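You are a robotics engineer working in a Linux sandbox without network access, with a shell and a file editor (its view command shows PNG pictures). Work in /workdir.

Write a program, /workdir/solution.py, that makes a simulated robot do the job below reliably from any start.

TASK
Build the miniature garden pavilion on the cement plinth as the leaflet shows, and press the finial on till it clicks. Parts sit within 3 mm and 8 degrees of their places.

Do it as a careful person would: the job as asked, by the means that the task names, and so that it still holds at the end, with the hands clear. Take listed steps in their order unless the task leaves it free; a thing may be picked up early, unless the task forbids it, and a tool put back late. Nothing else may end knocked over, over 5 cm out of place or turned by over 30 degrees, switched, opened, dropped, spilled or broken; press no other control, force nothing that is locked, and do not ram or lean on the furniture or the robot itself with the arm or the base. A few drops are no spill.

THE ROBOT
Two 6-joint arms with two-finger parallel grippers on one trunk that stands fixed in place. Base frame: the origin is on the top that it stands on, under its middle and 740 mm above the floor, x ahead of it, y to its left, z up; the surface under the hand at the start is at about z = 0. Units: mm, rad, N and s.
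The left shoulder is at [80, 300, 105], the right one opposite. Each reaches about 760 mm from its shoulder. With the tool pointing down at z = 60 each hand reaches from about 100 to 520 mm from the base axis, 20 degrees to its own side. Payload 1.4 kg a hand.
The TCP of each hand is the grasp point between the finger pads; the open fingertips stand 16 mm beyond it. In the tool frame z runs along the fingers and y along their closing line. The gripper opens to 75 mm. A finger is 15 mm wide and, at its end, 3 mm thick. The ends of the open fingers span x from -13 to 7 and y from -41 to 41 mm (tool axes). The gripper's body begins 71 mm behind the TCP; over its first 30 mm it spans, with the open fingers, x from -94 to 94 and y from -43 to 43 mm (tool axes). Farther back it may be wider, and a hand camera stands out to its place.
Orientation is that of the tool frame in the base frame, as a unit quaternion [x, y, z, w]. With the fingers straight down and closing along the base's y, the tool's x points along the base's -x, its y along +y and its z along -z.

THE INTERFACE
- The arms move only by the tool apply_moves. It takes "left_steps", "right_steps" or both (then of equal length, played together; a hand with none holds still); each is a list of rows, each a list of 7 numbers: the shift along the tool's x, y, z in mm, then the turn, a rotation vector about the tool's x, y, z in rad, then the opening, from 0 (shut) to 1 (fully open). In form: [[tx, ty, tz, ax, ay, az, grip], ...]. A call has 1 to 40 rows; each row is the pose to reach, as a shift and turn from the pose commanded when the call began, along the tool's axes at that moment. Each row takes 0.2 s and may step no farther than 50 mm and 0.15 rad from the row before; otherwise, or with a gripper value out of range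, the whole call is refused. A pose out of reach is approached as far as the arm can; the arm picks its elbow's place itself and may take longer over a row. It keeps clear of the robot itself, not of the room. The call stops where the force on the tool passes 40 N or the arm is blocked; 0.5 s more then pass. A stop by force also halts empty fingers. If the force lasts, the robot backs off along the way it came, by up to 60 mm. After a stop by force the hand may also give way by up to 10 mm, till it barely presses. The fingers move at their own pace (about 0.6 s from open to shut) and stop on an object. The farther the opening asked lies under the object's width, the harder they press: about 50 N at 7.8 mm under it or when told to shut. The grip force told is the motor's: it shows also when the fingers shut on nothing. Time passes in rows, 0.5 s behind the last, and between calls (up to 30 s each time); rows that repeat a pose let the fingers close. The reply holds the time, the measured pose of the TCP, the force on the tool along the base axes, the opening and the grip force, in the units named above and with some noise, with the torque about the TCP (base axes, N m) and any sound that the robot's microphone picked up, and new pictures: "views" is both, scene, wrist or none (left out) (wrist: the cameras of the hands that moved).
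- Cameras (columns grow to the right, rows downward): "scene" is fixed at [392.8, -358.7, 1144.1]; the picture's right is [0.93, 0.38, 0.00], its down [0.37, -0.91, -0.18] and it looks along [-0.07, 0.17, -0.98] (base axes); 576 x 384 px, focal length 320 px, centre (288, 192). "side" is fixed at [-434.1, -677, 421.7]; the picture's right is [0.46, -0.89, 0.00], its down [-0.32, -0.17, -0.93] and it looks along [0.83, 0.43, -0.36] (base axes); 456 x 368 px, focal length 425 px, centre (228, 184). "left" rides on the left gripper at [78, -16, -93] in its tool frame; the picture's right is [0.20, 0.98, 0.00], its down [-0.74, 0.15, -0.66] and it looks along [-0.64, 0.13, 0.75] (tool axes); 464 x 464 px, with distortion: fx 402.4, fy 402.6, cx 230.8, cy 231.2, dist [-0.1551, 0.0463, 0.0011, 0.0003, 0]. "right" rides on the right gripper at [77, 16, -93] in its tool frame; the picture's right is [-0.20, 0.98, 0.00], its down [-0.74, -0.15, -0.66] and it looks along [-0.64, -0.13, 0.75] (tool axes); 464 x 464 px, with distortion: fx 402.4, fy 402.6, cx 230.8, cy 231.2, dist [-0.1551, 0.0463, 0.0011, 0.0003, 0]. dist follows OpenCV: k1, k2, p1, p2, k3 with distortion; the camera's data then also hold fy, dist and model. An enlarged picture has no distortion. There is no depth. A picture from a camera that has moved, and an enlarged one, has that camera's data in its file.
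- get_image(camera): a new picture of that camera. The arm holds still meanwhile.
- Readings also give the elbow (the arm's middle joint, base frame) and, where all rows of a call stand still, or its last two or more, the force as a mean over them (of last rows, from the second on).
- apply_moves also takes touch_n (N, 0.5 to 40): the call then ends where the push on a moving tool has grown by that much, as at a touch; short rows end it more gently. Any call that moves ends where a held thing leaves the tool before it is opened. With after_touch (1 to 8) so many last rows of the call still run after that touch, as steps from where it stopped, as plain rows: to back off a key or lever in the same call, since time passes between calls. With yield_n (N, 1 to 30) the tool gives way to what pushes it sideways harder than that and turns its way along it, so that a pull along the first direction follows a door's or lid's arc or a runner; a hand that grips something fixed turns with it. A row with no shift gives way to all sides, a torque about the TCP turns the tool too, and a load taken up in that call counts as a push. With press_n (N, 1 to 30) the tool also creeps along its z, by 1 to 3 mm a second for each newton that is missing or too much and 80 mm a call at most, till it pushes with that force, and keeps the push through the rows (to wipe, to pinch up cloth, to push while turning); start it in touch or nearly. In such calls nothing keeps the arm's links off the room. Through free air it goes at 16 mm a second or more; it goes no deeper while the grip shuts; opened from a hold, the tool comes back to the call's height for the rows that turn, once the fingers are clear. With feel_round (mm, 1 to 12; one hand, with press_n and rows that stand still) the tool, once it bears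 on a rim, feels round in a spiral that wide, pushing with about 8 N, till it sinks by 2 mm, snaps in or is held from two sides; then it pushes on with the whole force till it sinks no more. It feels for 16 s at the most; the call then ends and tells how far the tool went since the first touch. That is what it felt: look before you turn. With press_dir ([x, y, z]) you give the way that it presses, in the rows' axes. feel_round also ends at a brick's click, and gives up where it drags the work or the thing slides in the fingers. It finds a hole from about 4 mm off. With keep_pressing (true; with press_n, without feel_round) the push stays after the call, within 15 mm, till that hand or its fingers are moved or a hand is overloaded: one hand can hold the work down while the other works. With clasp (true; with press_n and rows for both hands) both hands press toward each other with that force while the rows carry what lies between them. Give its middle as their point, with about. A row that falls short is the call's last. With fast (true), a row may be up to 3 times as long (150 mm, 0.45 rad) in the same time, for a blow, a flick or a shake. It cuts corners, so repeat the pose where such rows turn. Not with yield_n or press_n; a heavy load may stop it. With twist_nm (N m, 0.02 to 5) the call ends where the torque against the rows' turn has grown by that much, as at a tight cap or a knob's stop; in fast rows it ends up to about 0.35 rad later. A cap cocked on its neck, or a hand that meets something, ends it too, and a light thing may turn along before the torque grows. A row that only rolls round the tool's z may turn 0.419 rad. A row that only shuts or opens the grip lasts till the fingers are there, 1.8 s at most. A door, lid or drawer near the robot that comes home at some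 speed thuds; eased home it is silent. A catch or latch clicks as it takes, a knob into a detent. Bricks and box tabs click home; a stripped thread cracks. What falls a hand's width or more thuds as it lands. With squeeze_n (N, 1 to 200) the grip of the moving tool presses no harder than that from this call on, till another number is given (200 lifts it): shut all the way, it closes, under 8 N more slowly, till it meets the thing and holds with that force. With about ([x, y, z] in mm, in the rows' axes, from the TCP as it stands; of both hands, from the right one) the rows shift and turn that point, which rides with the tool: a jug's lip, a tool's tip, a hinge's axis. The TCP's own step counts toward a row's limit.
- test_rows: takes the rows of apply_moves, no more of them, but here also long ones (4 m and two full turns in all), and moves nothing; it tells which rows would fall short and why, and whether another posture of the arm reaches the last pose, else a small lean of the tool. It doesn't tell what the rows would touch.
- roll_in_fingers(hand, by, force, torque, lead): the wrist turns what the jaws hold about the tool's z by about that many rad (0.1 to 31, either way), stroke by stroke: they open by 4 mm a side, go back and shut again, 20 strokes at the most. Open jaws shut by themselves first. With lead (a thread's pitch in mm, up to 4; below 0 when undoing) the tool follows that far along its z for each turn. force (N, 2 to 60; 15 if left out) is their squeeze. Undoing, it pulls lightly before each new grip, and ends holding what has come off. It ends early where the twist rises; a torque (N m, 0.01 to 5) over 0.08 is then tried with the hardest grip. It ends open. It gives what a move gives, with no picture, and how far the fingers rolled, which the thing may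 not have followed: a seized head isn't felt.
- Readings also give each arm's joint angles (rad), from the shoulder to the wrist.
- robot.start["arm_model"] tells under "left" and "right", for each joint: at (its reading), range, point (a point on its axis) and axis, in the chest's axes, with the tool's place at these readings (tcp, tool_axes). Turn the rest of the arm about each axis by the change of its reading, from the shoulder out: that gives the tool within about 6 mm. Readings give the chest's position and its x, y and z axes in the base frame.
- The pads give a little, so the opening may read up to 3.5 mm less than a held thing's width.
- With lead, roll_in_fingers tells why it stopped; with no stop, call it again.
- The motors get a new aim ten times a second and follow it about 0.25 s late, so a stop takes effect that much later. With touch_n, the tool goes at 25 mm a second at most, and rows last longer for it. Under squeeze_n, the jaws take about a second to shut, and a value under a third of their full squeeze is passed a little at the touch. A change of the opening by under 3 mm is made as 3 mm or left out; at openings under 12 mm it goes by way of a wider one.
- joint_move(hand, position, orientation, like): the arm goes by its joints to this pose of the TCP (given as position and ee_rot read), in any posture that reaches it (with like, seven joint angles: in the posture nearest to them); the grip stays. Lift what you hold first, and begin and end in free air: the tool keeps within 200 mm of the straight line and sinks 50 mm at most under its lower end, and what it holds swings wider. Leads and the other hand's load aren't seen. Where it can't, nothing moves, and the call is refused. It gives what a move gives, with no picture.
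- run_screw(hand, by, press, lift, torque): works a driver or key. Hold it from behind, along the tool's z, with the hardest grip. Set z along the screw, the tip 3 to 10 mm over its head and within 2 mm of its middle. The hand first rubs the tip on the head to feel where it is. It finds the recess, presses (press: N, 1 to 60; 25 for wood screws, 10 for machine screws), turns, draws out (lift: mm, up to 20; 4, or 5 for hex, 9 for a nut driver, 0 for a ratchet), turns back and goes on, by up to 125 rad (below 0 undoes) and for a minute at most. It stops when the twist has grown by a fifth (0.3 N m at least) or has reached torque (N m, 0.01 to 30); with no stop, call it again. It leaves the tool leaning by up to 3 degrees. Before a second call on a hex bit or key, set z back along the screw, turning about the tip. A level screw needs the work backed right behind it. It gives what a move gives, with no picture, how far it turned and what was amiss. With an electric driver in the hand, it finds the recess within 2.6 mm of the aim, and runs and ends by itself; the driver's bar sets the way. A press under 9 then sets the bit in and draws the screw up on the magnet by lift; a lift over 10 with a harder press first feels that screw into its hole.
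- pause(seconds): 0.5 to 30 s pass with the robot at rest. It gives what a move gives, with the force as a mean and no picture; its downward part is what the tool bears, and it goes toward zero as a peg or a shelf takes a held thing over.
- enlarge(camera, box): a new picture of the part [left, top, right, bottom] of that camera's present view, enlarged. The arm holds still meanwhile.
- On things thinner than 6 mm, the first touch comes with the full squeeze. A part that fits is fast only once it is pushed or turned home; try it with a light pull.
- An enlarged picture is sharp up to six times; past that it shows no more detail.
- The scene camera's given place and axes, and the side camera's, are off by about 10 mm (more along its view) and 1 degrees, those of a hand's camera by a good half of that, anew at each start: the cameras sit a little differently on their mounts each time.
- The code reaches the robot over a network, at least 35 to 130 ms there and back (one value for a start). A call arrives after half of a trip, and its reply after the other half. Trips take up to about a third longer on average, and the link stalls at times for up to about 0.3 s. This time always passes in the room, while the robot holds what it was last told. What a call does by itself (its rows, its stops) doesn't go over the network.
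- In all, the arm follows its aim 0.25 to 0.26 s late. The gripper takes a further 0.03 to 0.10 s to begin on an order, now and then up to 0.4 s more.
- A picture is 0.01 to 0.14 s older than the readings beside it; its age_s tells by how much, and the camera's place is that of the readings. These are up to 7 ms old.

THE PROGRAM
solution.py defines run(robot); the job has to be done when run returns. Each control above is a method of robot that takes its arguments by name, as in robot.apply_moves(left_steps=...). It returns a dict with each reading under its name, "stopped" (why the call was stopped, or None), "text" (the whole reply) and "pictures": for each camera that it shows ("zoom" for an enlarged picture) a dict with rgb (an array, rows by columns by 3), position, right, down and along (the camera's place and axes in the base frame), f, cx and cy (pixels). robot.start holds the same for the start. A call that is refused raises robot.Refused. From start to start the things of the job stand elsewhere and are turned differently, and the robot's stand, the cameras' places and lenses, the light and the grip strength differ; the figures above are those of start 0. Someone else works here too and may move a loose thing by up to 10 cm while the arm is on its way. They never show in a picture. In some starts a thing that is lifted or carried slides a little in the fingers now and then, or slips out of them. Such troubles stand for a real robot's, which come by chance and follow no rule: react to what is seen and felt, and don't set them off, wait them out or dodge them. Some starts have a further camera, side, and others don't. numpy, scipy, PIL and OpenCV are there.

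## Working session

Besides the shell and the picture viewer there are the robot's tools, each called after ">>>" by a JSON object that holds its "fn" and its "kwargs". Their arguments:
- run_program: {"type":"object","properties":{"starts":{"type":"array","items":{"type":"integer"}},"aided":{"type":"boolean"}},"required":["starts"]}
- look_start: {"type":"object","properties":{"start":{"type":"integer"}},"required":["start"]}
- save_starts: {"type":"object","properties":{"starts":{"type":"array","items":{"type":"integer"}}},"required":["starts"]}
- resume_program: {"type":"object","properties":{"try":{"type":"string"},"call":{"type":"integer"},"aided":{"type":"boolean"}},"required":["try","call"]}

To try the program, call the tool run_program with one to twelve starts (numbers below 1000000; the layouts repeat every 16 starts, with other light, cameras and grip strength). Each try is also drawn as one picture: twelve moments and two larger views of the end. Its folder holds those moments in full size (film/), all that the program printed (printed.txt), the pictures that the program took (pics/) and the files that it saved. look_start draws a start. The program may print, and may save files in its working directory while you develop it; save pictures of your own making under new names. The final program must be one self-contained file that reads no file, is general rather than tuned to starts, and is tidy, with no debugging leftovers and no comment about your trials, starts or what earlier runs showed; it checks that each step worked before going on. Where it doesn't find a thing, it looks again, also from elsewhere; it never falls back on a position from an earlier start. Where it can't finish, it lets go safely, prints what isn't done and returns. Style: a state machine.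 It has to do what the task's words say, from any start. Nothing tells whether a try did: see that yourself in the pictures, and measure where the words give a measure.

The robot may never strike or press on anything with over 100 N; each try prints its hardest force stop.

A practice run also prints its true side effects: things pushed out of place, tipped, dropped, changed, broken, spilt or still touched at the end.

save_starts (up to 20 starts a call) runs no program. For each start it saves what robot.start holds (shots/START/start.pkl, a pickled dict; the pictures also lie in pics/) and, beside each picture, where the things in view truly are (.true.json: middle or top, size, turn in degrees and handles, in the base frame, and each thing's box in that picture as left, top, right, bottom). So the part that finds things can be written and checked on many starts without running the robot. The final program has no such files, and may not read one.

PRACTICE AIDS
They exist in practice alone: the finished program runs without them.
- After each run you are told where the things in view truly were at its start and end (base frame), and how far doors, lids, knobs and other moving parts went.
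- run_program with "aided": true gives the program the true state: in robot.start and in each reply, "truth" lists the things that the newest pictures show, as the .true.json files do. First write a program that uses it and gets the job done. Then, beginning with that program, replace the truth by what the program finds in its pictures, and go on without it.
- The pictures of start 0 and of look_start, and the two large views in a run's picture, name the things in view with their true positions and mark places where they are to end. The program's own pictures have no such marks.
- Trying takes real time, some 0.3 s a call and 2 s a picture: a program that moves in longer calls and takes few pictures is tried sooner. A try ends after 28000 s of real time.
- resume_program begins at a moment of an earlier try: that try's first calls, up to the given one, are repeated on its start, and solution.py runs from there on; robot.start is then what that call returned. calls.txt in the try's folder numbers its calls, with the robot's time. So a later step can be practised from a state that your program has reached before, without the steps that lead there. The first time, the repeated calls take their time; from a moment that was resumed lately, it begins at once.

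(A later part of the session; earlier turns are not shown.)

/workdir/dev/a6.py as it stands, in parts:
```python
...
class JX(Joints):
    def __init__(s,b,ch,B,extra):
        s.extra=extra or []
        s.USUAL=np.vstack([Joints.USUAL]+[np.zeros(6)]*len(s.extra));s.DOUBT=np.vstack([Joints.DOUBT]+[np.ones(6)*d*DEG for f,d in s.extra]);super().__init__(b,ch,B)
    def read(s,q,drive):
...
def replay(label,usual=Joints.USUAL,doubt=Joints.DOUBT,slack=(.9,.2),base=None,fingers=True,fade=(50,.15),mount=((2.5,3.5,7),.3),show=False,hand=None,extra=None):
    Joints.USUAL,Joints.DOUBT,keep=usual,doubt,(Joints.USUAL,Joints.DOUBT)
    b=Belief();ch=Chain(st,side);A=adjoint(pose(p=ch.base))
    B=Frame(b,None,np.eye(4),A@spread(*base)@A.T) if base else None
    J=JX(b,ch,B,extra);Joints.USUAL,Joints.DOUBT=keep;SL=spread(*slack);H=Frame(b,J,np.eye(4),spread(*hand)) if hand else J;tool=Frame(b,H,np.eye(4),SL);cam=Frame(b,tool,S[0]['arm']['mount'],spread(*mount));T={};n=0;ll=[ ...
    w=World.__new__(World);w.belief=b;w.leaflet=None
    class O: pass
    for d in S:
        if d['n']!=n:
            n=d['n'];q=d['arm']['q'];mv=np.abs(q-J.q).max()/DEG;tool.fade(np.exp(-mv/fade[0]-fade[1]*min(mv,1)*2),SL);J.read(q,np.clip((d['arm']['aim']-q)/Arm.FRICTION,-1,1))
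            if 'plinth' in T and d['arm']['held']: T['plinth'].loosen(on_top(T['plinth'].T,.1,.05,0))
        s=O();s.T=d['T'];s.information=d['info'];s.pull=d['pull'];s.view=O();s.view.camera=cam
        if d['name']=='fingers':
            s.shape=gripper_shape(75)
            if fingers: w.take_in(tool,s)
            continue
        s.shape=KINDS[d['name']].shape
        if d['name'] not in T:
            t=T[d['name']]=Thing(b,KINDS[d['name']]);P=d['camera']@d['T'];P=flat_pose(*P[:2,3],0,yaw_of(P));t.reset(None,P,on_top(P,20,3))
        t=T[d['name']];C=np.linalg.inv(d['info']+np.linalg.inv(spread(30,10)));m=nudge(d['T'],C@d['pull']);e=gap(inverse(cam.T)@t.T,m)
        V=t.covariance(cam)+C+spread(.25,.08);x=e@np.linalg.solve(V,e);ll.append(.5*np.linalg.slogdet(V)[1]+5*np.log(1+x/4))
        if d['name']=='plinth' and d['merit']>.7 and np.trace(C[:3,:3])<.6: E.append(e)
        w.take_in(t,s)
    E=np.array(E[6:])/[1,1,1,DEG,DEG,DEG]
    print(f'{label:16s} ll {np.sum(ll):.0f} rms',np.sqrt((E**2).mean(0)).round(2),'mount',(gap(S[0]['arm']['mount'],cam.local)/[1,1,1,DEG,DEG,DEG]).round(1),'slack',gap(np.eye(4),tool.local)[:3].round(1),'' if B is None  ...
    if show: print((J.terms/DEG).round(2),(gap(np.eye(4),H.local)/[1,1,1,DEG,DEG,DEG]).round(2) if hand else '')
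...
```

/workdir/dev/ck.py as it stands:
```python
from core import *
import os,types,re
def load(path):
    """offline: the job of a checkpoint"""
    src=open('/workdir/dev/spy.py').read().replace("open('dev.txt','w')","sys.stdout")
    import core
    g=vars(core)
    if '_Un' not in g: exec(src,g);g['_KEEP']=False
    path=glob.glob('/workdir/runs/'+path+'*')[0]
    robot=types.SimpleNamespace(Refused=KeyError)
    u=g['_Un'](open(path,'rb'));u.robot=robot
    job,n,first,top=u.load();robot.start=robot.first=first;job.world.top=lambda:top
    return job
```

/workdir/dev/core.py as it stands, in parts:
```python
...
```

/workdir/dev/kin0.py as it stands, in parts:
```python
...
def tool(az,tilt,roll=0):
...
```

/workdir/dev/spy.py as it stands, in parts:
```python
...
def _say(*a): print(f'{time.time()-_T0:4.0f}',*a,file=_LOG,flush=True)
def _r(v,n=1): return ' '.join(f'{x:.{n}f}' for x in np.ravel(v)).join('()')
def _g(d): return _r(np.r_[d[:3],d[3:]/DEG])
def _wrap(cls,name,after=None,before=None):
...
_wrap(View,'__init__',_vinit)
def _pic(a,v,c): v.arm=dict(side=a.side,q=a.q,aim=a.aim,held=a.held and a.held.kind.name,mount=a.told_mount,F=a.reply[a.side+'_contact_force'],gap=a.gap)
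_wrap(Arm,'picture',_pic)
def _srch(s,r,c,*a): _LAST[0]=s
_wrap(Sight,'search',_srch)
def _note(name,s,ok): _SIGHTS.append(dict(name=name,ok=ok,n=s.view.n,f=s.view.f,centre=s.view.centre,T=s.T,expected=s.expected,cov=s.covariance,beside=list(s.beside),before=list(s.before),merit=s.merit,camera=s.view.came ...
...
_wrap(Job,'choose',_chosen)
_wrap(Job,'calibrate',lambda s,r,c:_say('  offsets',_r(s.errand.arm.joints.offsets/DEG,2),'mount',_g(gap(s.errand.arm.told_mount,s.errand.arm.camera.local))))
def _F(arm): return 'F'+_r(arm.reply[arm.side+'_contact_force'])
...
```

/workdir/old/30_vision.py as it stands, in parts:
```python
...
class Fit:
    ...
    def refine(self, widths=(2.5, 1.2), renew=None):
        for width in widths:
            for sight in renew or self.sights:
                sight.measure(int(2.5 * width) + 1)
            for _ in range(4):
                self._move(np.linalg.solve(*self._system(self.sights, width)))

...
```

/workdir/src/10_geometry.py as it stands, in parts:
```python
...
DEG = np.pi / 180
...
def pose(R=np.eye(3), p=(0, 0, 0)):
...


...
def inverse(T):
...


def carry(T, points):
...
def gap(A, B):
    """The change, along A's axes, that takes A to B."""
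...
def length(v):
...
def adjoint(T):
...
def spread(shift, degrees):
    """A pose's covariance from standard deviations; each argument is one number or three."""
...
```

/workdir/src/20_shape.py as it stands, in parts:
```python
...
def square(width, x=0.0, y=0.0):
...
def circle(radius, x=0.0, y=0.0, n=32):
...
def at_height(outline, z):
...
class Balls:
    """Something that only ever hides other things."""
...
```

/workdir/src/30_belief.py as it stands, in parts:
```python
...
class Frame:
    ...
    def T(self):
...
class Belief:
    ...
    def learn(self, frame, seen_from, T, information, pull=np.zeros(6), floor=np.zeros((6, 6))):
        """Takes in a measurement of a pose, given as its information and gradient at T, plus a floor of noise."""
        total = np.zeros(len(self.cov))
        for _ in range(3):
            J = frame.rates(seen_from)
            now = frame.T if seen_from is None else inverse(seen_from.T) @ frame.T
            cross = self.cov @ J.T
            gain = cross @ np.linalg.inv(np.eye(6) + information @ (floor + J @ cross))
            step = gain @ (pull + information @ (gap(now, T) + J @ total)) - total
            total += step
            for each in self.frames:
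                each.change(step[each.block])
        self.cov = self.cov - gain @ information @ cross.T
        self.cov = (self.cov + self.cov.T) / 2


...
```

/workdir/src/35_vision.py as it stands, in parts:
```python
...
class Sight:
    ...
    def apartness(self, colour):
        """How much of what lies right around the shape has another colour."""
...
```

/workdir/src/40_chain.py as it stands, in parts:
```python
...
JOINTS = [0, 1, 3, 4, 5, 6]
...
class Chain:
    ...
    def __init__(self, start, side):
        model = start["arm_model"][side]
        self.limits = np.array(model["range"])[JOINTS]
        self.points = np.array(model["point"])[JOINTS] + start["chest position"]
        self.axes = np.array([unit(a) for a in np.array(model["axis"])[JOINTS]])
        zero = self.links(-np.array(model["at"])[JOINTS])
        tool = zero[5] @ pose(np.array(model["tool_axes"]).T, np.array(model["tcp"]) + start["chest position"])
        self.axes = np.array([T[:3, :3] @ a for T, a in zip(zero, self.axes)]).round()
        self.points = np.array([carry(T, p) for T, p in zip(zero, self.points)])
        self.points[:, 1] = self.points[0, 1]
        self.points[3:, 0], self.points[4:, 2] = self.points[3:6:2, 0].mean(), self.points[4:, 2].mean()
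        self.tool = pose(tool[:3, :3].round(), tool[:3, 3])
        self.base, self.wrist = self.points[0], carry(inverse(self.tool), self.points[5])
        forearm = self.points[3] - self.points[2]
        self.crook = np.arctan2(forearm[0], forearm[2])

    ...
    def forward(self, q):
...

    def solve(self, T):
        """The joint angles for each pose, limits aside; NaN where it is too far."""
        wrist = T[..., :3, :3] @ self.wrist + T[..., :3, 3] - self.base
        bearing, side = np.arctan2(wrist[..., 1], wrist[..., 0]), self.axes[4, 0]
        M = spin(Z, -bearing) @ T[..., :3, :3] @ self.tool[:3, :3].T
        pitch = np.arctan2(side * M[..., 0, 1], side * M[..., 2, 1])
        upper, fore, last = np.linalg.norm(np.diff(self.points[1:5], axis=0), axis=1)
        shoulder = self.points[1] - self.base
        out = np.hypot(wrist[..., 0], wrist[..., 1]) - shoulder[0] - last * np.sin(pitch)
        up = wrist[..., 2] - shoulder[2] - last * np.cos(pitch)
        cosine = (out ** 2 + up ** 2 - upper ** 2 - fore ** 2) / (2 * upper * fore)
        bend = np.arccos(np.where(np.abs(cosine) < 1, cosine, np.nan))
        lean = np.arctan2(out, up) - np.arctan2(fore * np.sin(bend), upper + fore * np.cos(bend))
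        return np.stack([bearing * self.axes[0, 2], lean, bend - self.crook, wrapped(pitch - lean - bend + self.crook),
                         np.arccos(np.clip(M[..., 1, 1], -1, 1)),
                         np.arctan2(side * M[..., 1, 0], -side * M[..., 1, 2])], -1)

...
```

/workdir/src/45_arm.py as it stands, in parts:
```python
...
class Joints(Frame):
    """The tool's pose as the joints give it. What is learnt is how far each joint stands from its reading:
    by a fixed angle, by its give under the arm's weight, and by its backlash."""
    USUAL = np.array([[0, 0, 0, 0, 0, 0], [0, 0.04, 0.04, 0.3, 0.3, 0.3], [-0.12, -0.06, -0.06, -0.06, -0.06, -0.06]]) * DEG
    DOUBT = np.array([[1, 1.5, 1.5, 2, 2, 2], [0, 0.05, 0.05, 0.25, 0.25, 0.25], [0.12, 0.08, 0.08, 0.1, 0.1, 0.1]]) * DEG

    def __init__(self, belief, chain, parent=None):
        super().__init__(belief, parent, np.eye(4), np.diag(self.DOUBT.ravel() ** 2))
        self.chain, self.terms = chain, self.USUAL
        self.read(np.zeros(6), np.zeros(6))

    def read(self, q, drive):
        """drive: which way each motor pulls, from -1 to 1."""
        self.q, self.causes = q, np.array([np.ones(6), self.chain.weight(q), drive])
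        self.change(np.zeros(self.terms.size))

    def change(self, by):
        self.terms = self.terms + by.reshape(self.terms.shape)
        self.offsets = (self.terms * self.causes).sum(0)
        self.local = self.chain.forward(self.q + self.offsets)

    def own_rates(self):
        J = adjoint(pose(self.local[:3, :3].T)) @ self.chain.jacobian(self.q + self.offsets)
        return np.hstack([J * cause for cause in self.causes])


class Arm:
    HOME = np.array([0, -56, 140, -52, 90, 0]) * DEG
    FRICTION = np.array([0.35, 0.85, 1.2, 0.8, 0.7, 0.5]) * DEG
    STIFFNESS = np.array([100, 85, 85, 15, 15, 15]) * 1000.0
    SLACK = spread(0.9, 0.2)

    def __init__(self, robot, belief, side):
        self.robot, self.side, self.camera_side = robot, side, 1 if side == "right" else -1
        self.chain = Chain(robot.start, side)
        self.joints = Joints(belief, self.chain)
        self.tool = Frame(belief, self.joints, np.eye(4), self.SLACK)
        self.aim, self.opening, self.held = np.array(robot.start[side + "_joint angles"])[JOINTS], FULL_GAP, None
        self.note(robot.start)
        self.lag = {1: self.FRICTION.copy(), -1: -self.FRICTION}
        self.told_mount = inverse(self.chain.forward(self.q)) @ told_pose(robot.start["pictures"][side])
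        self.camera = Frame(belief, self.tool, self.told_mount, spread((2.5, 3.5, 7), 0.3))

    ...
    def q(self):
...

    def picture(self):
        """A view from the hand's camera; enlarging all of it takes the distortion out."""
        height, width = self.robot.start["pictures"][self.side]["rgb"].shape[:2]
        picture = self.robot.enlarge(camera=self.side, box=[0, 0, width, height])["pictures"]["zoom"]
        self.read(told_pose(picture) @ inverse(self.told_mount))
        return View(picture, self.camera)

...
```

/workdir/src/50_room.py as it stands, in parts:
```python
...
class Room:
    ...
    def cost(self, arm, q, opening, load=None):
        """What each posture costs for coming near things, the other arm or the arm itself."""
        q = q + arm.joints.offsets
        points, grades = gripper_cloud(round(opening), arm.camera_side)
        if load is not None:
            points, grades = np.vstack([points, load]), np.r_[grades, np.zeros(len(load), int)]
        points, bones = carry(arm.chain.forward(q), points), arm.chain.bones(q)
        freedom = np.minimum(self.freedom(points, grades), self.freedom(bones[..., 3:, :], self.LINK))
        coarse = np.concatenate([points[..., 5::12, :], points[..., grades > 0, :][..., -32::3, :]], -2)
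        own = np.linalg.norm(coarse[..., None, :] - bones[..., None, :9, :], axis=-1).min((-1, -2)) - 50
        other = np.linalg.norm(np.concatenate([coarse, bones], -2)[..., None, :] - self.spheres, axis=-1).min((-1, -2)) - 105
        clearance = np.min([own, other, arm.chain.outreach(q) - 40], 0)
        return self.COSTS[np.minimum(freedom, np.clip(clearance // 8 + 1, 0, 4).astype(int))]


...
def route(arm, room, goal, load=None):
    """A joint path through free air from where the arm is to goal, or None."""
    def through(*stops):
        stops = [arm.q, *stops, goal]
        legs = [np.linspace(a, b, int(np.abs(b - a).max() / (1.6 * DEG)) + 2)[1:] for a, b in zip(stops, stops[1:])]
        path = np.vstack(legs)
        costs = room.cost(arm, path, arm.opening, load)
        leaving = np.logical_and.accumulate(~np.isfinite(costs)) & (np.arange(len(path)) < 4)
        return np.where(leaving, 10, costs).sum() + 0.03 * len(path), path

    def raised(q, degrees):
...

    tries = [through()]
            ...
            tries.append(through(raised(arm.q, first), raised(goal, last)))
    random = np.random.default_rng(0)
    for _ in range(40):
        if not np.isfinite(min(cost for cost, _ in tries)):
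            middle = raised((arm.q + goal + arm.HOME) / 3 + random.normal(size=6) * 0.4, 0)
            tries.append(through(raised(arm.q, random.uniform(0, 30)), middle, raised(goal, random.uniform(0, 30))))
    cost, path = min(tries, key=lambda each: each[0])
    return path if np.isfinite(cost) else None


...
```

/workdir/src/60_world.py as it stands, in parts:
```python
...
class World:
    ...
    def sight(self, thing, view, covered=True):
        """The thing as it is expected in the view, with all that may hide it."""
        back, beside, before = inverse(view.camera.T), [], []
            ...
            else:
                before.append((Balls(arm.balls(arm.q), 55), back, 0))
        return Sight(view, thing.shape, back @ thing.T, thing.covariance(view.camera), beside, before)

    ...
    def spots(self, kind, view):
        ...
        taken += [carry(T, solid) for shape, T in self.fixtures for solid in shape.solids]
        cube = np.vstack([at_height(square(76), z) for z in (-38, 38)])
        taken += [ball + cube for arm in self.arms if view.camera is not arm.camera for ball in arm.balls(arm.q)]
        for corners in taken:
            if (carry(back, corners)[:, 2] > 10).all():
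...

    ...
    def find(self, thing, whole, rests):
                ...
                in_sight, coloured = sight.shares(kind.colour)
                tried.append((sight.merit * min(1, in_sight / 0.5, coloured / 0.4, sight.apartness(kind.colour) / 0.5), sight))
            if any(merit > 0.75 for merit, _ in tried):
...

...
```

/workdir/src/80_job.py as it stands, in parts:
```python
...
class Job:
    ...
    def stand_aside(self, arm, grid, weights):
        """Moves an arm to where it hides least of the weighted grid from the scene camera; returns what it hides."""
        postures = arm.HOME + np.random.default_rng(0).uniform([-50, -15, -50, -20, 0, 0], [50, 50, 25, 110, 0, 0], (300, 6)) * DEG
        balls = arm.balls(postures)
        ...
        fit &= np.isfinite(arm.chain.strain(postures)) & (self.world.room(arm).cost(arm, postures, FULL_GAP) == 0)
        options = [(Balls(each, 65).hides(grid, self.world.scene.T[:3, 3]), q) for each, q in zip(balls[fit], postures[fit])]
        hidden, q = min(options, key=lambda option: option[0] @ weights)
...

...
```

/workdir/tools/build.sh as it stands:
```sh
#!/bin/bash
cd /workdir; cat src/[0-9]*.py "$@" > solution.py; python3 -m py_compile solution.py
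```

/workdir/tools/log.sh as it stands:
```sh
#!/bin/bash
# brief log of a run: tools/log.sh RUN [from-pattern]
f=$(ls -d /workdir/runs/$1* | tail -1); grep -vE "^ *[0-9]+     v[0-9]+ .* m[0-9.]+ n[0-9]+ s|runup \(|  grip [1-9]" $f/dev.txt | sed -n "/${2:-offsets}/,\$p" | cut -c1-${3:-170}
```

```bash
cd /workdir; cat > tools/ed.py <<'E'
def sub(f,a,b,n=1):
    f='/workdir/'+(f if '/' in f else [x for x in __import__('glob').glob('src/'+f+'*',root_dir='/workdir')][0])
    s=open(f).read();assert a in s,(f,a);assert n!=1 or s.count(a)==1,('ambiguous',f,a);open(f,'w').write(s.replace(a,b))
def between(f,a,b,new):
    f='/workdir/'+(f if '/' in f else [x for x in __import__('glob').glob('src/'+f+'*',root_dir='/workdir')][0])
    s=open(f).read();i=s.index(a);j=s.index(b,i+1) if b else len(s);open(f,'w').write(s[:i]+new+s[j:])
E
PYTHONPATH=tools python3 - <<'E'
from ed import *
sub('45','''    USUAL = np.array([[0, 0, 0, 0, 0, 0], [0, 0.04, 0.04, 0.3, 0.3, 0.3],''','''    USUAL = np.array([[0, 0, 0, 0, 0, 0], [0, 0.04, 0.04, 0.4, 0.4, 0.4],''')
sub('45','def __init__(self, belief, chain, parent=None):','def __init__(self, belief, parent, chain):')
sub('45','SLACK = spread(0.9, 0.2)','SLACK = spread(0.5, 0.12)')
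sub('45','''        self.joints = Joints(belief, self.chain)
        self.tool = Frame(belief, self.joints, np.eye(4), self.SLACK)
''','''        about_base = adjoint(pose(p=self.chain.base))
        self.stand = Frame(belief, None, np.eye(4), about_base @ spread((1, 1, 2), (0.9, 0.9, 0.3)) @ about_base.T)
        self.joints = Joints(belief, self.stand, self.chain)
        self.hand = Frame(belief, self.joints, np.eye(4), spread(2, 0.5))
        self.tool = Frame(belief, self.hand, np.eye(4), self.SLACK)
''')
between('45','    def solve(self, T):','    def picture(self):','''    def solve(self, T):
        """The joint readings at which the tool truly has the pose T."""
        return self.chain.solve(inverse(self.stand.T) @ T @ inverse(self.hand.local @ self.tool.local)) - self.joints.offsets

    def tool_at(self, q):
        return self.stand.T @ self.chain.forward(q + self.joints.offsets) @ (self.hand.local @ self.tool.local)

    def bones(self, q):
        return carry(self.stand.T, self.chain.bones(q + self.joints.offsets))

    def balls(self, q):
        """Points that fill the arm and its hand, to within 45 mm."""
        hand = np.array([(x, y, z) for x, z in ((0, -10), (-60, -65), (0, -75)) for y in (-40, 40)] + [(75, 0, -100)])
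        return np.concatenate([self.bones(q), carry(self.tool_at(q), hand)], -2)

''')
sub('50','''        q = q + arm.joints.offsets
''','')
sub('50','carry(arm.chain.forward(q), points), arm.chain.bones(q)','carry(arm.tool_at(q), points), arm.bones(q)')
sub('40','''        self.limits = np.array(model["range"])[JOINTS]
''','''        self.limits = np.array(model["range"])[JOINTS]
        self.limits[0] = np.clip(self.limits[0], -115 * DEG, 115 * DEG)
''')
sub('50','''    random = np.random.default_rng(0)
    for _ in range(40):
        if not np.isfinite(min(cost for cost, _ in tries)):
''','''    random = np.random.default_rng(0)
    if not np.isfinite(min(cost for cost, _ in tries)):
        tries.append(through(raised(arm.q, 10), np.r_[arm.q[0], arm.HOME[1:]], np.r_[goal[0], arm.HOME[1:]], raised(goal, 10)))
    for _ in range(60):
        if not np.isfinite(min(cost for cost, _ in tries)):
''')
sub('60','before.append((Balls(arm.balls(arm.q), 55), back, 0))','before.append((Balls(arm.balls(arm.q), 45), back, 0))')
sub('60','''        cube = np.vstack([at_height(square(76), z) for z in (-38, 38)])
        taken += [ball + cube for arm in self.arms if view.camera is not arm.camera for ball in arm.balls(arm.q)]
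''','''        disc = at_height(circle(42, n=12), 0) @ back[:3, :3]
        taken += [ball + disc for arm in self.arms if view.camera is not arm.camera for ball in arm.balls(arm.q)]
''')
sub('60','''tried.append((sight.merit * min(1, in_sight / 0.5, coloured / 0.4, sight.apartness(kind.colour) / 0.5), sight))''',
'''doubt = min(1, len(sight.points) / 25, in_sight / 0.5, coloured / 0.4, sight.apartness(kind.colour) / 0.5)
                tried.append((sight.merit * doubt, sight))''')
sub('80','for _ in range(3):\n            hidden','for _ in range(4):\n            hidden')
sub('80','uniform([-50, -15, -50, -20, 0, 0], [50, 50, 25, 110, 0, 0], (300, 6))','uniform([-90, -15, -50, -20, 0, 0], [90, 50, 25, 110, 0, 0], (400, 6))')
sub('80','Balls(each, 65).hides','Balls(each, 60).hides')
sub('dev/spy.py',"def _pic(a,v,c): v.arm=","def _pic(a,v,c):\n    d=gap(a.chain.forward(c),a.chain.forward(a.q))\n    if length(d[:3])>.8: _say('     picture moved',_g(d))\n    v.arm=")
sub('dev/spy.py',"_wrap(Arm,'picture',_pic)","_wrap(Arm,'picture',_pic,lambda a:a.q)")
sub('dev/spy.py',"_r(s.errand.arm.joints.offsets/DEG,2),'mount'","_r(s.errand.arm.joints.terms/DEG,2),'stand',_g(gap(np.eye(4),s.errand.arm.stand.local)),'hand',_g(gap(np.eye(4),s.errand.arm.hand.local)),'mount'")
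E
sed -i 's/J=JX(b,ch,B,extra)/J=JX(b,ch,B,extra)/; s/super().__init__(b,ch,B)/super().__init__(b,B,ch)/' dev/a6.py; tools/build.sh dev/spy.py
```

```text
(no output)
```

>>> {"fn": "run_program", "kwargs": {"starts": [18,19]}}

```text
start 18: the program ran to its end; ended at 870 s after 558 calls; force stops 0; side effects: none; picture: runs/023_start18/film.png
truly, at the start (base frame, mm): cement plinth middle [370.0, -185.0, 15.0], turned -95.0 degrees; step block middle [106.0, -116.0, 10.0], turned -173.0 degrees; miniature table middle [214.0, -366.0, 19.0], turned -117.0 degrees; drum stool middle [218.0, -241.0, 13.0], turned 117.0 degrees; drum stool middle [476.0, -627.0, 13.0], turned -148.0 degrees; grooved post middle [259.0, 132.0, 56.0], turned -92.0 degrees; grooved post middle [257.0, 72.0, 56.0], turned -92.0 degrees; grooved post middle [256.0, 12.0, 56.0], turned -92.0 degrees; grooved post middle [254.0, -48.0, 56.0], turned -92.0 degrees; low railing middle [308.0, 96.0, 22.0], turned -92.0 degrees; low railing middle [305.0, -14.0, 22.0], turned -92.0 degrees; lattice screen middle [348.0, 40.0, 41.0], turned -92.0 degrees; beam frame middle [456.0, 96.0, 6.0], turned 168.0 degrees; large roof middle [592.0, -422.0, 32.0], turned 15.0 degrees; small roof middle [321.0, -388.0, 25.0], turned -162.0 degrees; finial middle [90.0, -554.0, 7.0], turned 118.0 degrees
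truly, at the end (base frame, mm): cement plinth middle [370.0, -185.0, 15.0], turned -95.0 degrees; step block middle [298.0, -179.0, 17.0], turned -95.0 degrees; miniature table middle [388.0, -187.0, 37.0], turned -29.0 degrees; drum stool middle [368.0, -214.0, 31.0], turned 154.0 degrees; grooved post middle [339.0, -132.0, 68.0], turned 175.0 degrees; grooved post middle [430.0, -240.0, 68.0], turned 175.0 degrees; grooved post middle [330.0, -232.0, 68.0], turned 175.0 degrees; grooved post middle [439.0, -141.0, 68.0], turned 175.0 degrees; low railing middle [380.0, -236.0, 46.0], turned 175.0 degrees; low railing middle [389.0, -136.0, 46.0], turned 175.0 degrees; lattice screen middle [434.0, -190.0, 65.0], turned -95.0 degrees; beam frame middle [385.0, -186.0, 116.0], turned 85.0 degrees; large roof middle [592.0, -422.0, 32.0], turned 15.0 degrees; small roof middle [321.0, -388.0, 25.0], turned -162.0 degrees; finial middle [90.0, -554.0, 7.0], turned 118.0 degrees
The step block is in its place.
The drum stool is in its place.
The drum stool is in its place.
The miniature table is in its place.
The grooved post is in its place.
The grooved post is in its place.
The grooved post is in its place.
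The grooved post is in its place.
The lattice screen is in its place.
The low railing is in its place.
The low railing is in its place.
The beam frame is in its place.
reach: the fingers do not come to the large roof

start 19: the program ran to its end; ended at 1111 s after 674 calls; force stops 0; side effects: none; picture: runs/023_start19/film.png
truly, at the start (base frame, mm): cement plinth middle [302.0, 85.0, 15.0], turned -88.0 degrees; step block middle [464.0, 14.0, 10.0], turned 109.0 degrees; miniature table middle [353.0, -84.0, 19.0], turned -114.0 degrees; grooved post middle [194.0, 448.0, 56.0], turned -92.0 degrees; grooved post middle [191.0, 388.0, 56.0], turned -92.0 degrees; grooved post middle [189.0, 328.0, 56.0], turned -92.0 degrees; grooved post middle [187.0, 268.0, 56.0], turned -92.0 degrees; low railing middle [242.0, 412.0, 22.0], turned -92.0 degrees; low railing middle [238.0, 302.0, 22.0], turned -92.0 degrees; lattice screen middle [282.0, 355.0, 41.0], turned -92.0 degrees; beam frame middle [391.0, 264.0, 6.0], turned -90.0 degrees; large roof middle [499.0, -172.0, 32.0], turned 31.0 degrees; small roof middle [393.0, -402.0, 25.0], turned 146.0 degrees; leaflet middle [597.0, 305.0, 133.0], turned -89.0 degrees; parts holder middle [235.0, 357.0, 9.0], turned -92.0 degrees
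truly, at the end (base frame, mm): cement plinth middle [302.0, 85.0, 15.0], turned -88.0 degrees; step block middle [230.0, 83.0, 17.0], turned -89.0 degrees; miniature table middle [320.0, 86.0, 37.0], turned -115.0 degrees; grooved post middle [368.0, 37.0, 68.0], turned -179.0 degrees; grooved post middle [268.0, 34.0, 68.0], turned -178.0 degrees; grooved post middle [366.0, 137.0, 68.0], turned -178.0 degrees; grooved post middle [265.0, 134.0, 68.0], turned 2.0 degrees; low railing middle [319.0, 36.0, 46.0], turned -178.0 degrees; low railing middle [316.0, 136.0, 46.0], turned -179.0 degrees; lattice screen middle [367.0, 87.0, 65.0], turned 91.0 degrees; beam frame middle [317.0, 86.0, 116.0], turned -88.0 degrees; large roof middle [316.0, 86.0, 146.0], turned 92.0 degrees; small roof middle [316.0, 86.0, 196.0], turned -88.0 degrees; finial middle [316.0, 86.0, 226.0], turned -152.0 degrees
The step block is in its place.
The drum stool is in its place.
The drum stool is in its place.
The miniature table is in its place.
The grooved post is in its place.
The grooved post is in its place.
The grooved post is in its place.
The grooved post is in its place.
The lattice screen is in its place.
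The low railing is in its place.
The low railing is in its place.
The beam frame is in its place.
The large roof is in its place.
The small roof is in its place.
The finial is in its place.
```

View /workdir/runs/023_start19/film.png

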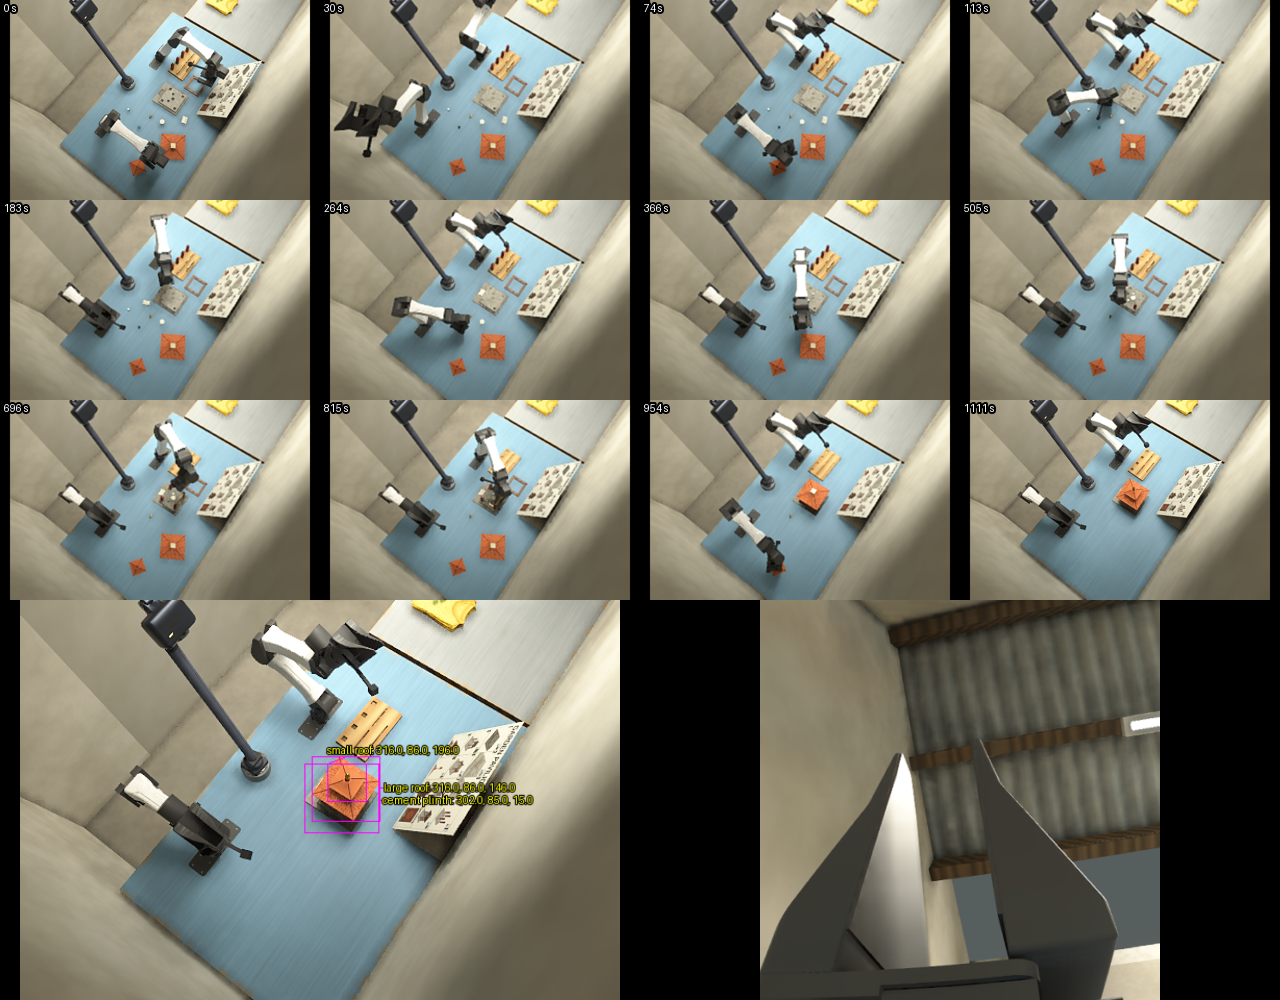

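```bash
cd /workdir; tools/log.sh 023_start19 offsets 330 | grep -v "\[bring\]\|\[pick\]\|\[check\]\|\[choose\]" | cut -c1-200 | sed 's/  */ /g'; tail -c 700 runs/023_start19/printed.txt
```

```text
 36 offsets (-0.02 0.50 -0.04 -1.68 0.56 0.93 0.00 0.05 0.04 0.47 0.36 0.40 -0.14 -0.04 -0.04 -0.07 -0.06 -0.06) stand (1.3 -0.1 -1.1 -0.1 -1.2 0.0) hand (0.4 -0.3 -1.4 0.1 -0.0 0.1) mount (7.5 3.6
 37 errand step block right tilt 20 hold (0.0 7.0 12.0) cost 11.8 drop 0.0 place None
 39 find step block True (468.5 13.7 10.0) yaw 109 lean 0
 47 around (-0.2 0.1 -0.9 0.2 -0.1 0.0) runups 4
 48 grip 0 45.2
 50 picture moved (-0.6 0.2 -1.4 0.0 -0.2 0.0)
 50 [set_down] t=104 call=67
 52 picture moved (-0.5 1.1 -0.2 0.1 -0.0 -0.0)
 57 picture moved (-0.1 1.3 -0.5 -0.0 -0.0 0.0)
 57 [calibrate] t=118 call=74
 82 picture moved (-0.6 -0.9 -0.5 -0.0 -0.0 0.1)
 85 offsets (-0.16 -0.12 -0.27 -1.97 -0.82 2.79 0.00 0.05 0.04 0.44 0.41 0.40 -0.19 -0.06 -0.06 -0.06 -0.11 -0.11) stand (0.8 1.1 -2.3 0.3 -0.7 0.0) hand (0.8 0.4 -1.2 -0.1 -0.2 -0.2) mount (0.9 -1
 85 errand step block left tilt 20 hold (0.0 7.0 15.5) cost 7.1 drop 0 place (0.0 -87.2 7.0)
 87 find step block True (192.7 -37.9 10.0) yaw -155 lean 0
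 88 picture moved (-0.5 -0.7 -0.2 -0.0 -0.0 -0.1)
 90 picture moved (-0.2 -0.8 -0.6 -0.0 0.1 -0.0)
 91 picture moved (0.0 -0.8 -0.5 -0.0 0.1 -0.0)
 91 around (0.0 1.3 -0.9 0.3 -0.0 -0.6) runups 1
 92 grip 0 45.0
 105 hover ->dip call=121 (1.0 -0.1 2.5 0.2 -0.5 -0.2) F(0.9 0.6 0.7) runups 3 miss 0.7
 106 dip ->sink call=123 (-0.5 -1.0 -4.8 -0.3 0.8 -0.3) F(0.4 0.1 1.3) 
 108 sink ->release call=125 (0.1 -0.6 -6.0 0.2 0.4 -0.2) F(-0.4 0.0 6.0) 
 111 picture moved (-0.6 -0.0 -0.6 0.1 -0.0 -0.0)
 111 checked (0.1 0.3 0.8 0.3 0.2 -0.1) at (236.7 80.4 17.7)
 113 errand drum stool right tilt 20 hold (0.0 0.0 19.5) cost 6.9 drop 0 place (29.0 -14.0 18.0)
 120 around (-0.7 0.7 -0.1 0.1 -0.3 -0.0) runups 0
 121 grip 0 14.6
 125 picture moved (0.5 0.7 -0.4 -0.0 -0.0 -0.0)
 126 picture moved (0.4 1.0 -0.3 0.0 0.0 0.0)
 132 hover ->dip call=151 (0.3 0.3 1.7 -0.0 -0.3 -0.1) F(0.5 -1.6 1.5) runups 2 miss 0.2
 134 picture moved (0.6 0.9 -0.2 0.0 0.0 0.0)
 134 dip ->sink call=154 (-0.2 0.5 -6.5 -0.2 0.4 0.0) F(-0.2 0.1 1.0) 
 136 picture moved (0.5 0.8 -0.2 0.0 -0.0 0.0)
 137 sink ->release call=156 (-0.0 0.5 -11.9 -0.2 0.1 0.0) F(0.7 0.3 5.7) 
 139 picture moved (-0.2 0.9 -1.0 -0.0 -0.2 0.1)
 139 checked (-0.2 -0.1 0.1 0.3 -0.3 -0.0) at (310.1 53.0 30.6)
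 141 errand drum stool left tilt 30 hold (0.0 0.0 16.0) cost 6.9 drop 4 place (-29.0 -14.0 18.0)
 144 picture moved (-0.4 -1.0 -0.3 0.0 0.0 0.0)
 145 picture moved (-0.5 -0.8 -0.1 -0.0 0.0 -0.0)
 147 picture moved (-0.4 -0.7 -0.2 -0.0 0.1 -0.0)
 149 picture moved (-0.2 -1.0 -0.2 0.0 0.0 -0.1)
 150 picture moved (-0.4 -0.8 -0.2 -0.0 -0.0 -0.0)
 152 picture moved (-0.4 -1.0 -0.2 -0.0 -0.0 0.0)
 152 around (0.3 -0.4 -0.4 -0.3 -0.0 -0.3) runups 3
 153 grip 0 14.6
 154 picture moved (-0.4 -0.9 -0.1 -0.1 0.1 -0.0)
 165 hover ->dip call=194 (-0.3 -0.2 1.4 0.2 -0.1 -0.1) F(-0.2 0.4 1.1) runups 3 miss 0.7
 167 dip ->sink call=197 (-0.1 -0.5 -7.5 0.3 1.0 -0.2) F(0.5 0.6 1.4) 
 169 sink ->release call=199 (1.5 -0.5 -7.3 0.3 -1.9 -0.2) F(-1.2 0.9 7.4) 
 172 checked (0.4 -0.2 0.0 -0.3 0.2 -0.0) at (308.6 110.8 30.5)
 173 errand miniature table left tilt 10 hold (0.0 0.0 30.0) cost 5.7 drop 4 place (0.0 4.0 18.0)
 181 around (0.1 -0.6 -0.6 0.0 -0.0 0.1) runups 3
 182 grip 0 29.4
 184 picture moved (0.3 -0.5 -0.7 -0.0 0.1 0.0)
 191 picture moved (-0.2 -1.1 -0.1 0.1 -0.0 0.0)
 193 picture moved (0.2 -1.0 -0.3 -0.0 0.0 -0.0)
 197 hover ->dip call=242 (0.3 -0.6 2.7 0.2 -0.5 -0.0) F(-0.3 0.8 0.6) runups 5 miss 0.7
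 198 dip ->sink call=244 (-0.0 -0.1 -4.8 0.2 0.5 -0.2) F(0.4 0.3 1.5) 
 200 sink ->release call=246 (-0.1 -0.2 -11.6 0.2 0.2 -0.2) F(0.0 -0.6 1.4) 
 202 checked (0.1 -0.2 -0.0 0.2 -0.0 -0.0) at (326.6 82.5 36.5)
 204 errand grooved post left tilt 20 hold (0.0 0.0 76.0) cost 7.9 drop 0 place (50.0 50.0 18.0)
 206 picture moved (-1.1 0.1 0.4 -0.1 0.1 -0.1)
 207 picture moved (-0.9 0.2 0.2 0.0 0.1 -0.1)
 208 picture moved (-0.8 -0.2 0.1 0.0 0.1 0.0)
 208 around (-0.1 -0.4 -0.1 0.0 0.4 -0.1) runups 0
 209 grip 0 15.3
 211 picture moved (-1.1 -0.1 -0.3 0.1 0.0 0.0)
 222 hover ->dip call=274 (0.7 0.1 4.5 -0.4 -0.3 0.3) F(1.1 0.7 0.7) runups 3 miss 0.7
 223 dip ->sink call=276 (0.3 0.3 -5.3 0.3 0.1 0.0) F(0.0 1.4 1.7) 
 225 sink ->release call=278 (0.5 0.4 -12.2 0.3 0.0 0.0) F(2.4 -3.3 3.6) 
 227 picture moved (-0.5 -0.0 -0.9 0.1 -0.0 -0.1)
 227 checked (0.0 0.2 -0.4 -0.3 -0.1 0.1) at (374.6 33.4 67.5)
 229 errand grooved post left tilt 10 hold (0.0 0.0 76.0) cost 8.0 drop 0 place (50.0 -50.0 18.0)
 234 around (-0.6 0.5 0.4 0.2 0.1 -0.3) runups 0
 234 grip 0 15.1
 239 picture moved (-0.0 -0.8 -0.2 0.0 0.0 0.0)
 240 picture moved (-0.1 -1.0 -0.1 0.0 0.0 -0.0)
 242 picture moved (-0.2 -0.8 -0.0 -0.0 0.0 -0.0)
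 244 picture moved (-0.4 -0.8 -0.1 0.0 0.0 -0.0)
 244 hover ->dip call=303 (-0.1 0.3 2.3 0.6 -0.3 -0.0) F(0.3 0.6 0.4) runups 2 miss 0.6
 247 picture moved (-0.3 -0.8 -0.3 -0.1 0.0 -0.1)
 247 dip ->sink call=306 (0.5 0.2 -9.0 -0.2 0.7 -0.1) F(0.2 0.4 2.4) 
 249 sink ->release call=308 (0.3 0.3 -12.0 0.1 0.0 -0.1) F(2.7 -2.6 4.0) 
 251 picture moved (-0.0 -0.9 -0.7 0.0 0.0 0.0)
 251 checked (0.1 0.1 -0.3 0.1 -0.0 0.3) at (274.2 31.0 67.6)
 253 errand grooved post left tilt 10 hold (0.0 0.0 76.0) cost 8.5 drop 0 place (-50.0 50.0 18.0)
 256 picture moved (-0.9 0.1 -0.0 0.0 0.1 -0.0)
 259 picture moved (-0.8 -0.0 -0.1 -0.0 0.1 -0.0)
 260 around (-0.9 0.1 1.1 -0.4 0.2 0.0) runups 1
 260 grip 0 15.3
 262 picture moved (-0.9 0.0 -0.0 -0.0 0.0 -0.1)
 271 hover ->dip call=337 (1.2 -0.4 5.3 -0.5 -0.8 0.2) F(0.4 0.3 0.4) runups 2 miss 0.3
 273 dip ->sink call=339 (0.2 0.4 -5.9 0.4 0.4 -0.0) F(0.6 0.2 2.0) 
 275 sink ->release call=341 (0.3 0.4 -12.0 0.3 0.1 -0.1) F(3.5 -1.6 3.8) 
 278 checked (-0.3 0.0 -0.4 -0.0 -0.0 0.2) at (372.1 133.3 67.6)
 279 errand grooved post left tilt 10 hold (0.0 0.0 76.0) cost 8.7 drop 0 place (-50.0 -50.0 18.0)
 281 picture moved (-0.3 -1.0 -0.3 -0.0 0.0 0.1)
 284 picture moved (-0.4 -0.8 -0.2 -0.0 0.0 0.0)
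 284 around (-0.8 -0.0 -0.9 -0.1 0.0 -0.2) runups 0
 285 grip 0 15.3
 288 picture moved (-0.4 -0.8 -0.2 -0.1 0.0 -0.0)
 299 hover ->dip call=366 (0.1 -0.1 2.8 -0.3 -0.2 0.1) F(0.4 0.4 0.7) runups 2 miss 0.8
 301 dip ->sink call=368 (0.4 0.5 -5.9 0.7 0.8 -0.1) F(0.1 0.5 0.6) 
 304 sink ->release call=370 (0.3 0.4 -11.7 0.1 -0.0 -0.1) F(2.4 -0.9 3.3) 
 306 picture moved (-0.5 -0.2 -0.8 0.1 -0.0 -0.0)
 307 checked (-0.3 0.1 -0.3 -0.2 -0.1 -0.2) at (272.4 131.5 67.8)
 308 errand lattice screen left tilt 30 hold (0.0 0.0 58.0) cost 7.1 drop 0 place (0.0 50.0 30.0)
 310 picture moved (-0.9 0.1 0.3 -0.0 0.1 -0.1)
 311 picture moved (-0.9 0.1 0.1 0.0 0.1 -0.0)
 313 picture moved (-1.1 -0.2 -0.2 0.0 0.0 -0.1)
 313 around (-0.7 0.6 -0.5 -0.1 -0.0 0.2) runups 0
 314 grip 0 3.1
 317 picture moved (-0.8 -0.1 0.0 -0.0 0.1 0.0)
 323 picture moved (-0.5 -1.0 -0.4 -0.0 -0.0 0.0)
 329 picture moved (-0.6 -0.9 -0.3 -0.0 0.0 -0.0)
 333 picture moved (-0.3 -0.8 -0.4 -0.0 -0.0 -0.0)
 336 picture moved (-0.3 -0.8 -0.3 0.1 0.0 -0.0)
 338 picture moved (-0.5 -0.9 -0.2 -0.0 0.0 0.0)
 339 hover ->dip call=404 (-0.3 -0.6 3.1 0.5 0.0 0.2) F(0.9 1.2 0.6) runups 5 miss 0.8
 342 dip ->sink call=407 (-0.3 -0.8 -10.8 -1.2 1.1 -0.1) F(0.1 -0.1 1.2) 
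 352 picture moved (-0.4 -0.9 -0.7 -0.0 -0.0 0.0)
 353 sink ->release call=410 (0.8 -0.2 -81.1 0.2 0.4 -0.3) F(0.4 -0.2 3.0) 
 357 picture moved (-0.6 -0.9 -1.0 -0.2 -0.1 0.1)
 357 checked (-0.8 -0.1 0.3 0.2 0.0 0.3) at (372.7 83.9 65.2)
 360 errand low railing left tilt 20 hold (0.0 0.0 25.0) cost 6.5 drop 0 place (50.0 0.0 30.0)
 365 picture moved (-1.1 -0.1 0.2 -0.0 0.1 0.0)
 366 picture moved (-0.8 -0.1 0.2 0.0 0.1 -0.0)
 370 picture moved (-0.8 -0.4 0.2 -0.0 0.1 0.0)
 370 around (0.2 0.9 0.6 -0.2 0.2 0.3) runups 1
 372 grip 0 3.1
 374 picture moved (-1.1 0.1 -0.1 0.0 0.0 -0.0)
 389 hover ->dip call=439 (0.5 0.1 2.3 -0.4 -0.1 -0.0) F(0.4 0.9 0.5) runups 2 miss 0.5
 391 dip ->sink call=441 (1.1 0.2 -3.4 0.4 0.1 -0.0) F(-0.1 1.3 0.1) 
 399 sink ->release call=444 (1.3 0.0 -80.5 0.0 -0.1 -0.1) F(-0.2 0.3 0.6) 
 403 checked (-0.0 0.3 0.0 -0.2 -0.0 0.0) at (324.3 32.5 45.9)
 404 errand low railing left tilt 10 hold (0.0 0.0 25.0) cost 6.6 drop 0 place (-50.0 0.0 30.0)
 407 picture moved (-0.9 -0.4 -0.3 -0.0 0.1 -0.1)
 409 picture moved (-0.9 -0.1 0.1 -0.1 0.0 -0.0)
 410 around (-0.8 -0.6 -0.3 -0.2 0.1 -0.3) runups 0
 412 grip 0 3.1
 415 picture moved (-0.7 -0.2 -0.4 0.2 -0.0 -0.1)
 427 hover ->dip call=469 (0.5 0.4 3.4 -0.2 -0.8 0.1) F(0.5 -0.1 0.8) runups 2 miss 0.7
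 430 dip ->sink call=471 (0.8 0.5 -5.4 0.6 0.4 -0.2) F(0.1 -0.3 1.8) 
 440 sink ->release call=474 (0.3 0.3 -80.3 0.1 -0.1 -0.2) F(-0.5 0.1 4.0) 
 444 checked (-0.1 0.6 0.1 -0.2 -0.0 -0.3) at (321.8 132.4 46.1)
 445 errand beam frame left tilt 10 hold (0.0 50.5 9.5) cost 7.4 drop 0 place (0.0 0.0 110.0)
 454 around (1.0 0.9 1.2 -0.1 0.3 -0.1) runups 2
 455 grip 0 16.1
 465 hover ->dip call=502 (-0.2 0.6 2.9 -0.4 -0.5 0.1) F(-0.2 0.5 1.0) runups 1 miss 0.7
 467 dip ->sink call=504 (-0.6 0.3 -5.8 0.4 0.8 0.1) F(-0.3 0.1 0.7) 
 471 sink ->release call=506 (1.8 -1.2 -7.8 -0.2 -0.3 -0.0) F(2.3 -0.7 4.0) 
 475 checked (0.1 0.1 0.4 -0.3 -0.2 -0.2) at (323.2 82.0 116.2)
 475 errand large roof right tilt 40 hold (0.0 0.0 54.0) cost 7.4 drop 0 place (0.0 0.0 114.0)
 479 picture moved (-0.1 0.6 -0.6 -0.0 -0.0 0.0)
 481 picture moved (-0.0 0.8 -0.5 -0.0 -0.0 0.0)
 482 around (-0.6 1.2 -1.0 0.1 -0.1 -0.3) runups 0
 483 grip 0 29.6
 488 picture moved (-0.4 1.3 -0.2 -0.0 -0.0 0.1)
 490 picture moved (-0.2 1.2 -0.3 0.0 -0.0 0.1)
 493 picture moved (-0.1 1.5 -0.2 -0.0 -0.0 0.0)
 496 picture moved (-0.3 1.5 0.0 -0.0 0.0 0.1)
 499 picture moved (-0.0 1.6 -0.2 -0.0 0.0 0.0)
 502 picture moved (-0.2 1.3 -0.4 -0.0 0.0 0.1)
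 505 picture moved (-0.1 1.5 -0.3 -0.0 -0.0 0.0)
 508 picture moved (-0.5 1.3 -0.2 -0.0 -0.0 -0.0)
 511 picture moved (-0.1 1.5 -0.4 -0.0 0.0 0.0)
 514 picture moved (-0.2 1.4 -0.2 0.0 0.0 0.0)
 517 picture moved (-0.2 1.5 -0.2 -0.0 -0.0 0.1)
 520 picture moved (-0.3 1.6 -0.3 0.1 -0.0 0.0)
 520 hover ->dip call=556 (-0.9 1.8 2.9 -0.2 0.1 -0.1) F(1.3 -1.2 -0.5) runups 10 miss 1.9
 522 picture moved (-0.1 1.6 0.0 -0.0 -0.1 0.0)
 522 dip ->sink call=558 (0.3 1.9 -3.4 -0.1 0.4 0.2) F(0.2 -1.3 -1.4) 
 525 picture moved (-0.2 1.4 -0.2 0.1 -0.1 0.0)
 526 sink ->release call=560 (3.0 0.7 -8.4 -0.0 -0.2 0.2) F(3.0 1.9 5.4) 
 530 picture moved (-0.5 1.4 -0.6 -0.0 -0.0 0.0)
 530 checked (0.0 -0.5 -0.1 -0.1 -0.2 0.5) at (322.4 82.1 145.8)
 531 errand small roof right tilt 40 hold (0.0 0.0 35.0) cost 7.6 drop 0 place (0.0 0.0 173.0)
 534 picture moved (-1.0 -0.0 -0.0 -0.0 -0.1 0.1)
 536 picture moved (-0.8 -0.3 0.2 0.0 -0.1 0.1)
 537 picture moved (-0.9 -0.4 0.1 0.0 -0.0 -0.0)
 540 picture moved (-0.8 -0.3 0.1 0.0 -0.1 0.0)
 542 picture moved (-0.8 -0.3 0.0 -0.0 -0.0 0.0)
 546 picture moved (-0.7 -0.5 0.0 0.0 -0.0 0.0)
 548 picture moved (-1.0 -0.4 0.3 -0.0 -0.1 0.1)
 548 around (-0.9 0.5 0.5 -0.2 -0.3 -0.2) runups 5
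 549 grip 0 14.8
 555 picture moved (-0.0 1.3 -0.4 -0.0 0.1 0.0)
 557 picture moved (0.1 1.0 -0.4 0.0 0.0 0.0)
 560 picture moved (-0.2 1.3 -0.5 0.0 0.0 0.1)
 563 picture moved (0.0 1.4 -0.2 0.0 -0.0 0.0)
 567 picture moved (-0.0 1.5 -0.3 -0.0 0.0 0.0)
 570 picture moved (0.2 1.7 -0.7 -0.1 0.1 0.0)
 573 picture moved (0.1 1.2 -0.1 0.0 -0.0 0.0)
 576 picture moved (-0.2 1.0 -0.3 0.0 0.0 0.0)
 579 picture moved (-0.5 1.2 -0.3 -0.0 -0.0 0.0)
 579 hover ->dip call=615 (-1.4 0.2 4.0 0.3 -0.5 0.1) F(0.3 -1.1 0.8) runups 7 miss 1.2
 582 picture moved (-0.2 1.3 -0.3 0.0 -0.1 0.1)
 582 dip ->sink call=617 (-1.1 -0.0 -5.4 -0.8 0.2 0.2) F(0.9 -0.4 1.5) 
 585 picture moved (-0.1 0.9 -0.1 -0.0 -0.0 0.0)
 585 sink ->release call=619 (-0.3 2.3 -6.9 -0.0 -0.1 1.1) F(3.0 2.7 3.9) 
 588 picture moved (-0.6 1.3 -1.3 0.1 -0.1 0.0)
 589 checked (-0.1 -0.2 -1.4 -0.2 -0.7 0.4) at (322.5 82.8 196.0)
 589 errand finial right tilt 60 hold (0.0 0.0 8.5) cost 10.6 drop 0 place (0.0 0.0 213.0)
 592 picture moved (-0.9 -0.3 -0.4 0.0 -0.0 -0.0)
 592 find finial True (272.1 -101.7 6.9) yaw -84 lean 97
 595 picture moved (-0.8 -0.1 -0.4 -0.0 -0.1 0.0)
 599 picture moved (-0.7 0.2 -0.3 -0.0 -0.0 0.0)
 605 picture moved (-0.9 -0.2 -0.4 0.0 -0.0 0.1)
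 607 around (2.3 2.2 -1.9 -0.5 0.9 -0.0) runups 6
 609 grip 0 13.5
 611 picture moved (-0.7 0.4 -0.5 -0.0 -0.1 0.0)
 628 hover ->dip call=665 (-0.1 -0.7 4.5 0.2 -0.6 -0.6) F(0.1 -0.7 0.5) runups 3 miss 0.8
 630 dip ->sink call=667 (0.3 -0.1 -4.5 -1.1 -0.1 -0.6) F(1.1 0.3 1.5) 
 635 sink ->release call=669 (0.7 0.6 -7.3 0.3 -0.8 -0.5) F(0.1 2.7 3.9) 
 639 picture moved (-0.8 0.4 -1.0 -0.0 -0.1 0.1)
 639 checked (-0.7 0.8 -1.7 0.2 0.0 0.0) at (324.6 84.0 224.7)
 639 [press] t=1106 call=673
 639 [finish] t=1106 call=673
 640 END 674 calls 0 troubles
The step block is in its place.
The drum stool is in its place.
The drum stool is in its place.
The miniature table is in its place.
The grooved post is in its place.
The grooved post is in its place.
The grooved post is in its place.
The grooved post is in its place.
The lattice screen is in its place.
The low railing is in its place.
The low railing is in its place.
The beam frame is in its place.
The large roof is in its place.
The small roof is in its place.
The finial is in its place.
```

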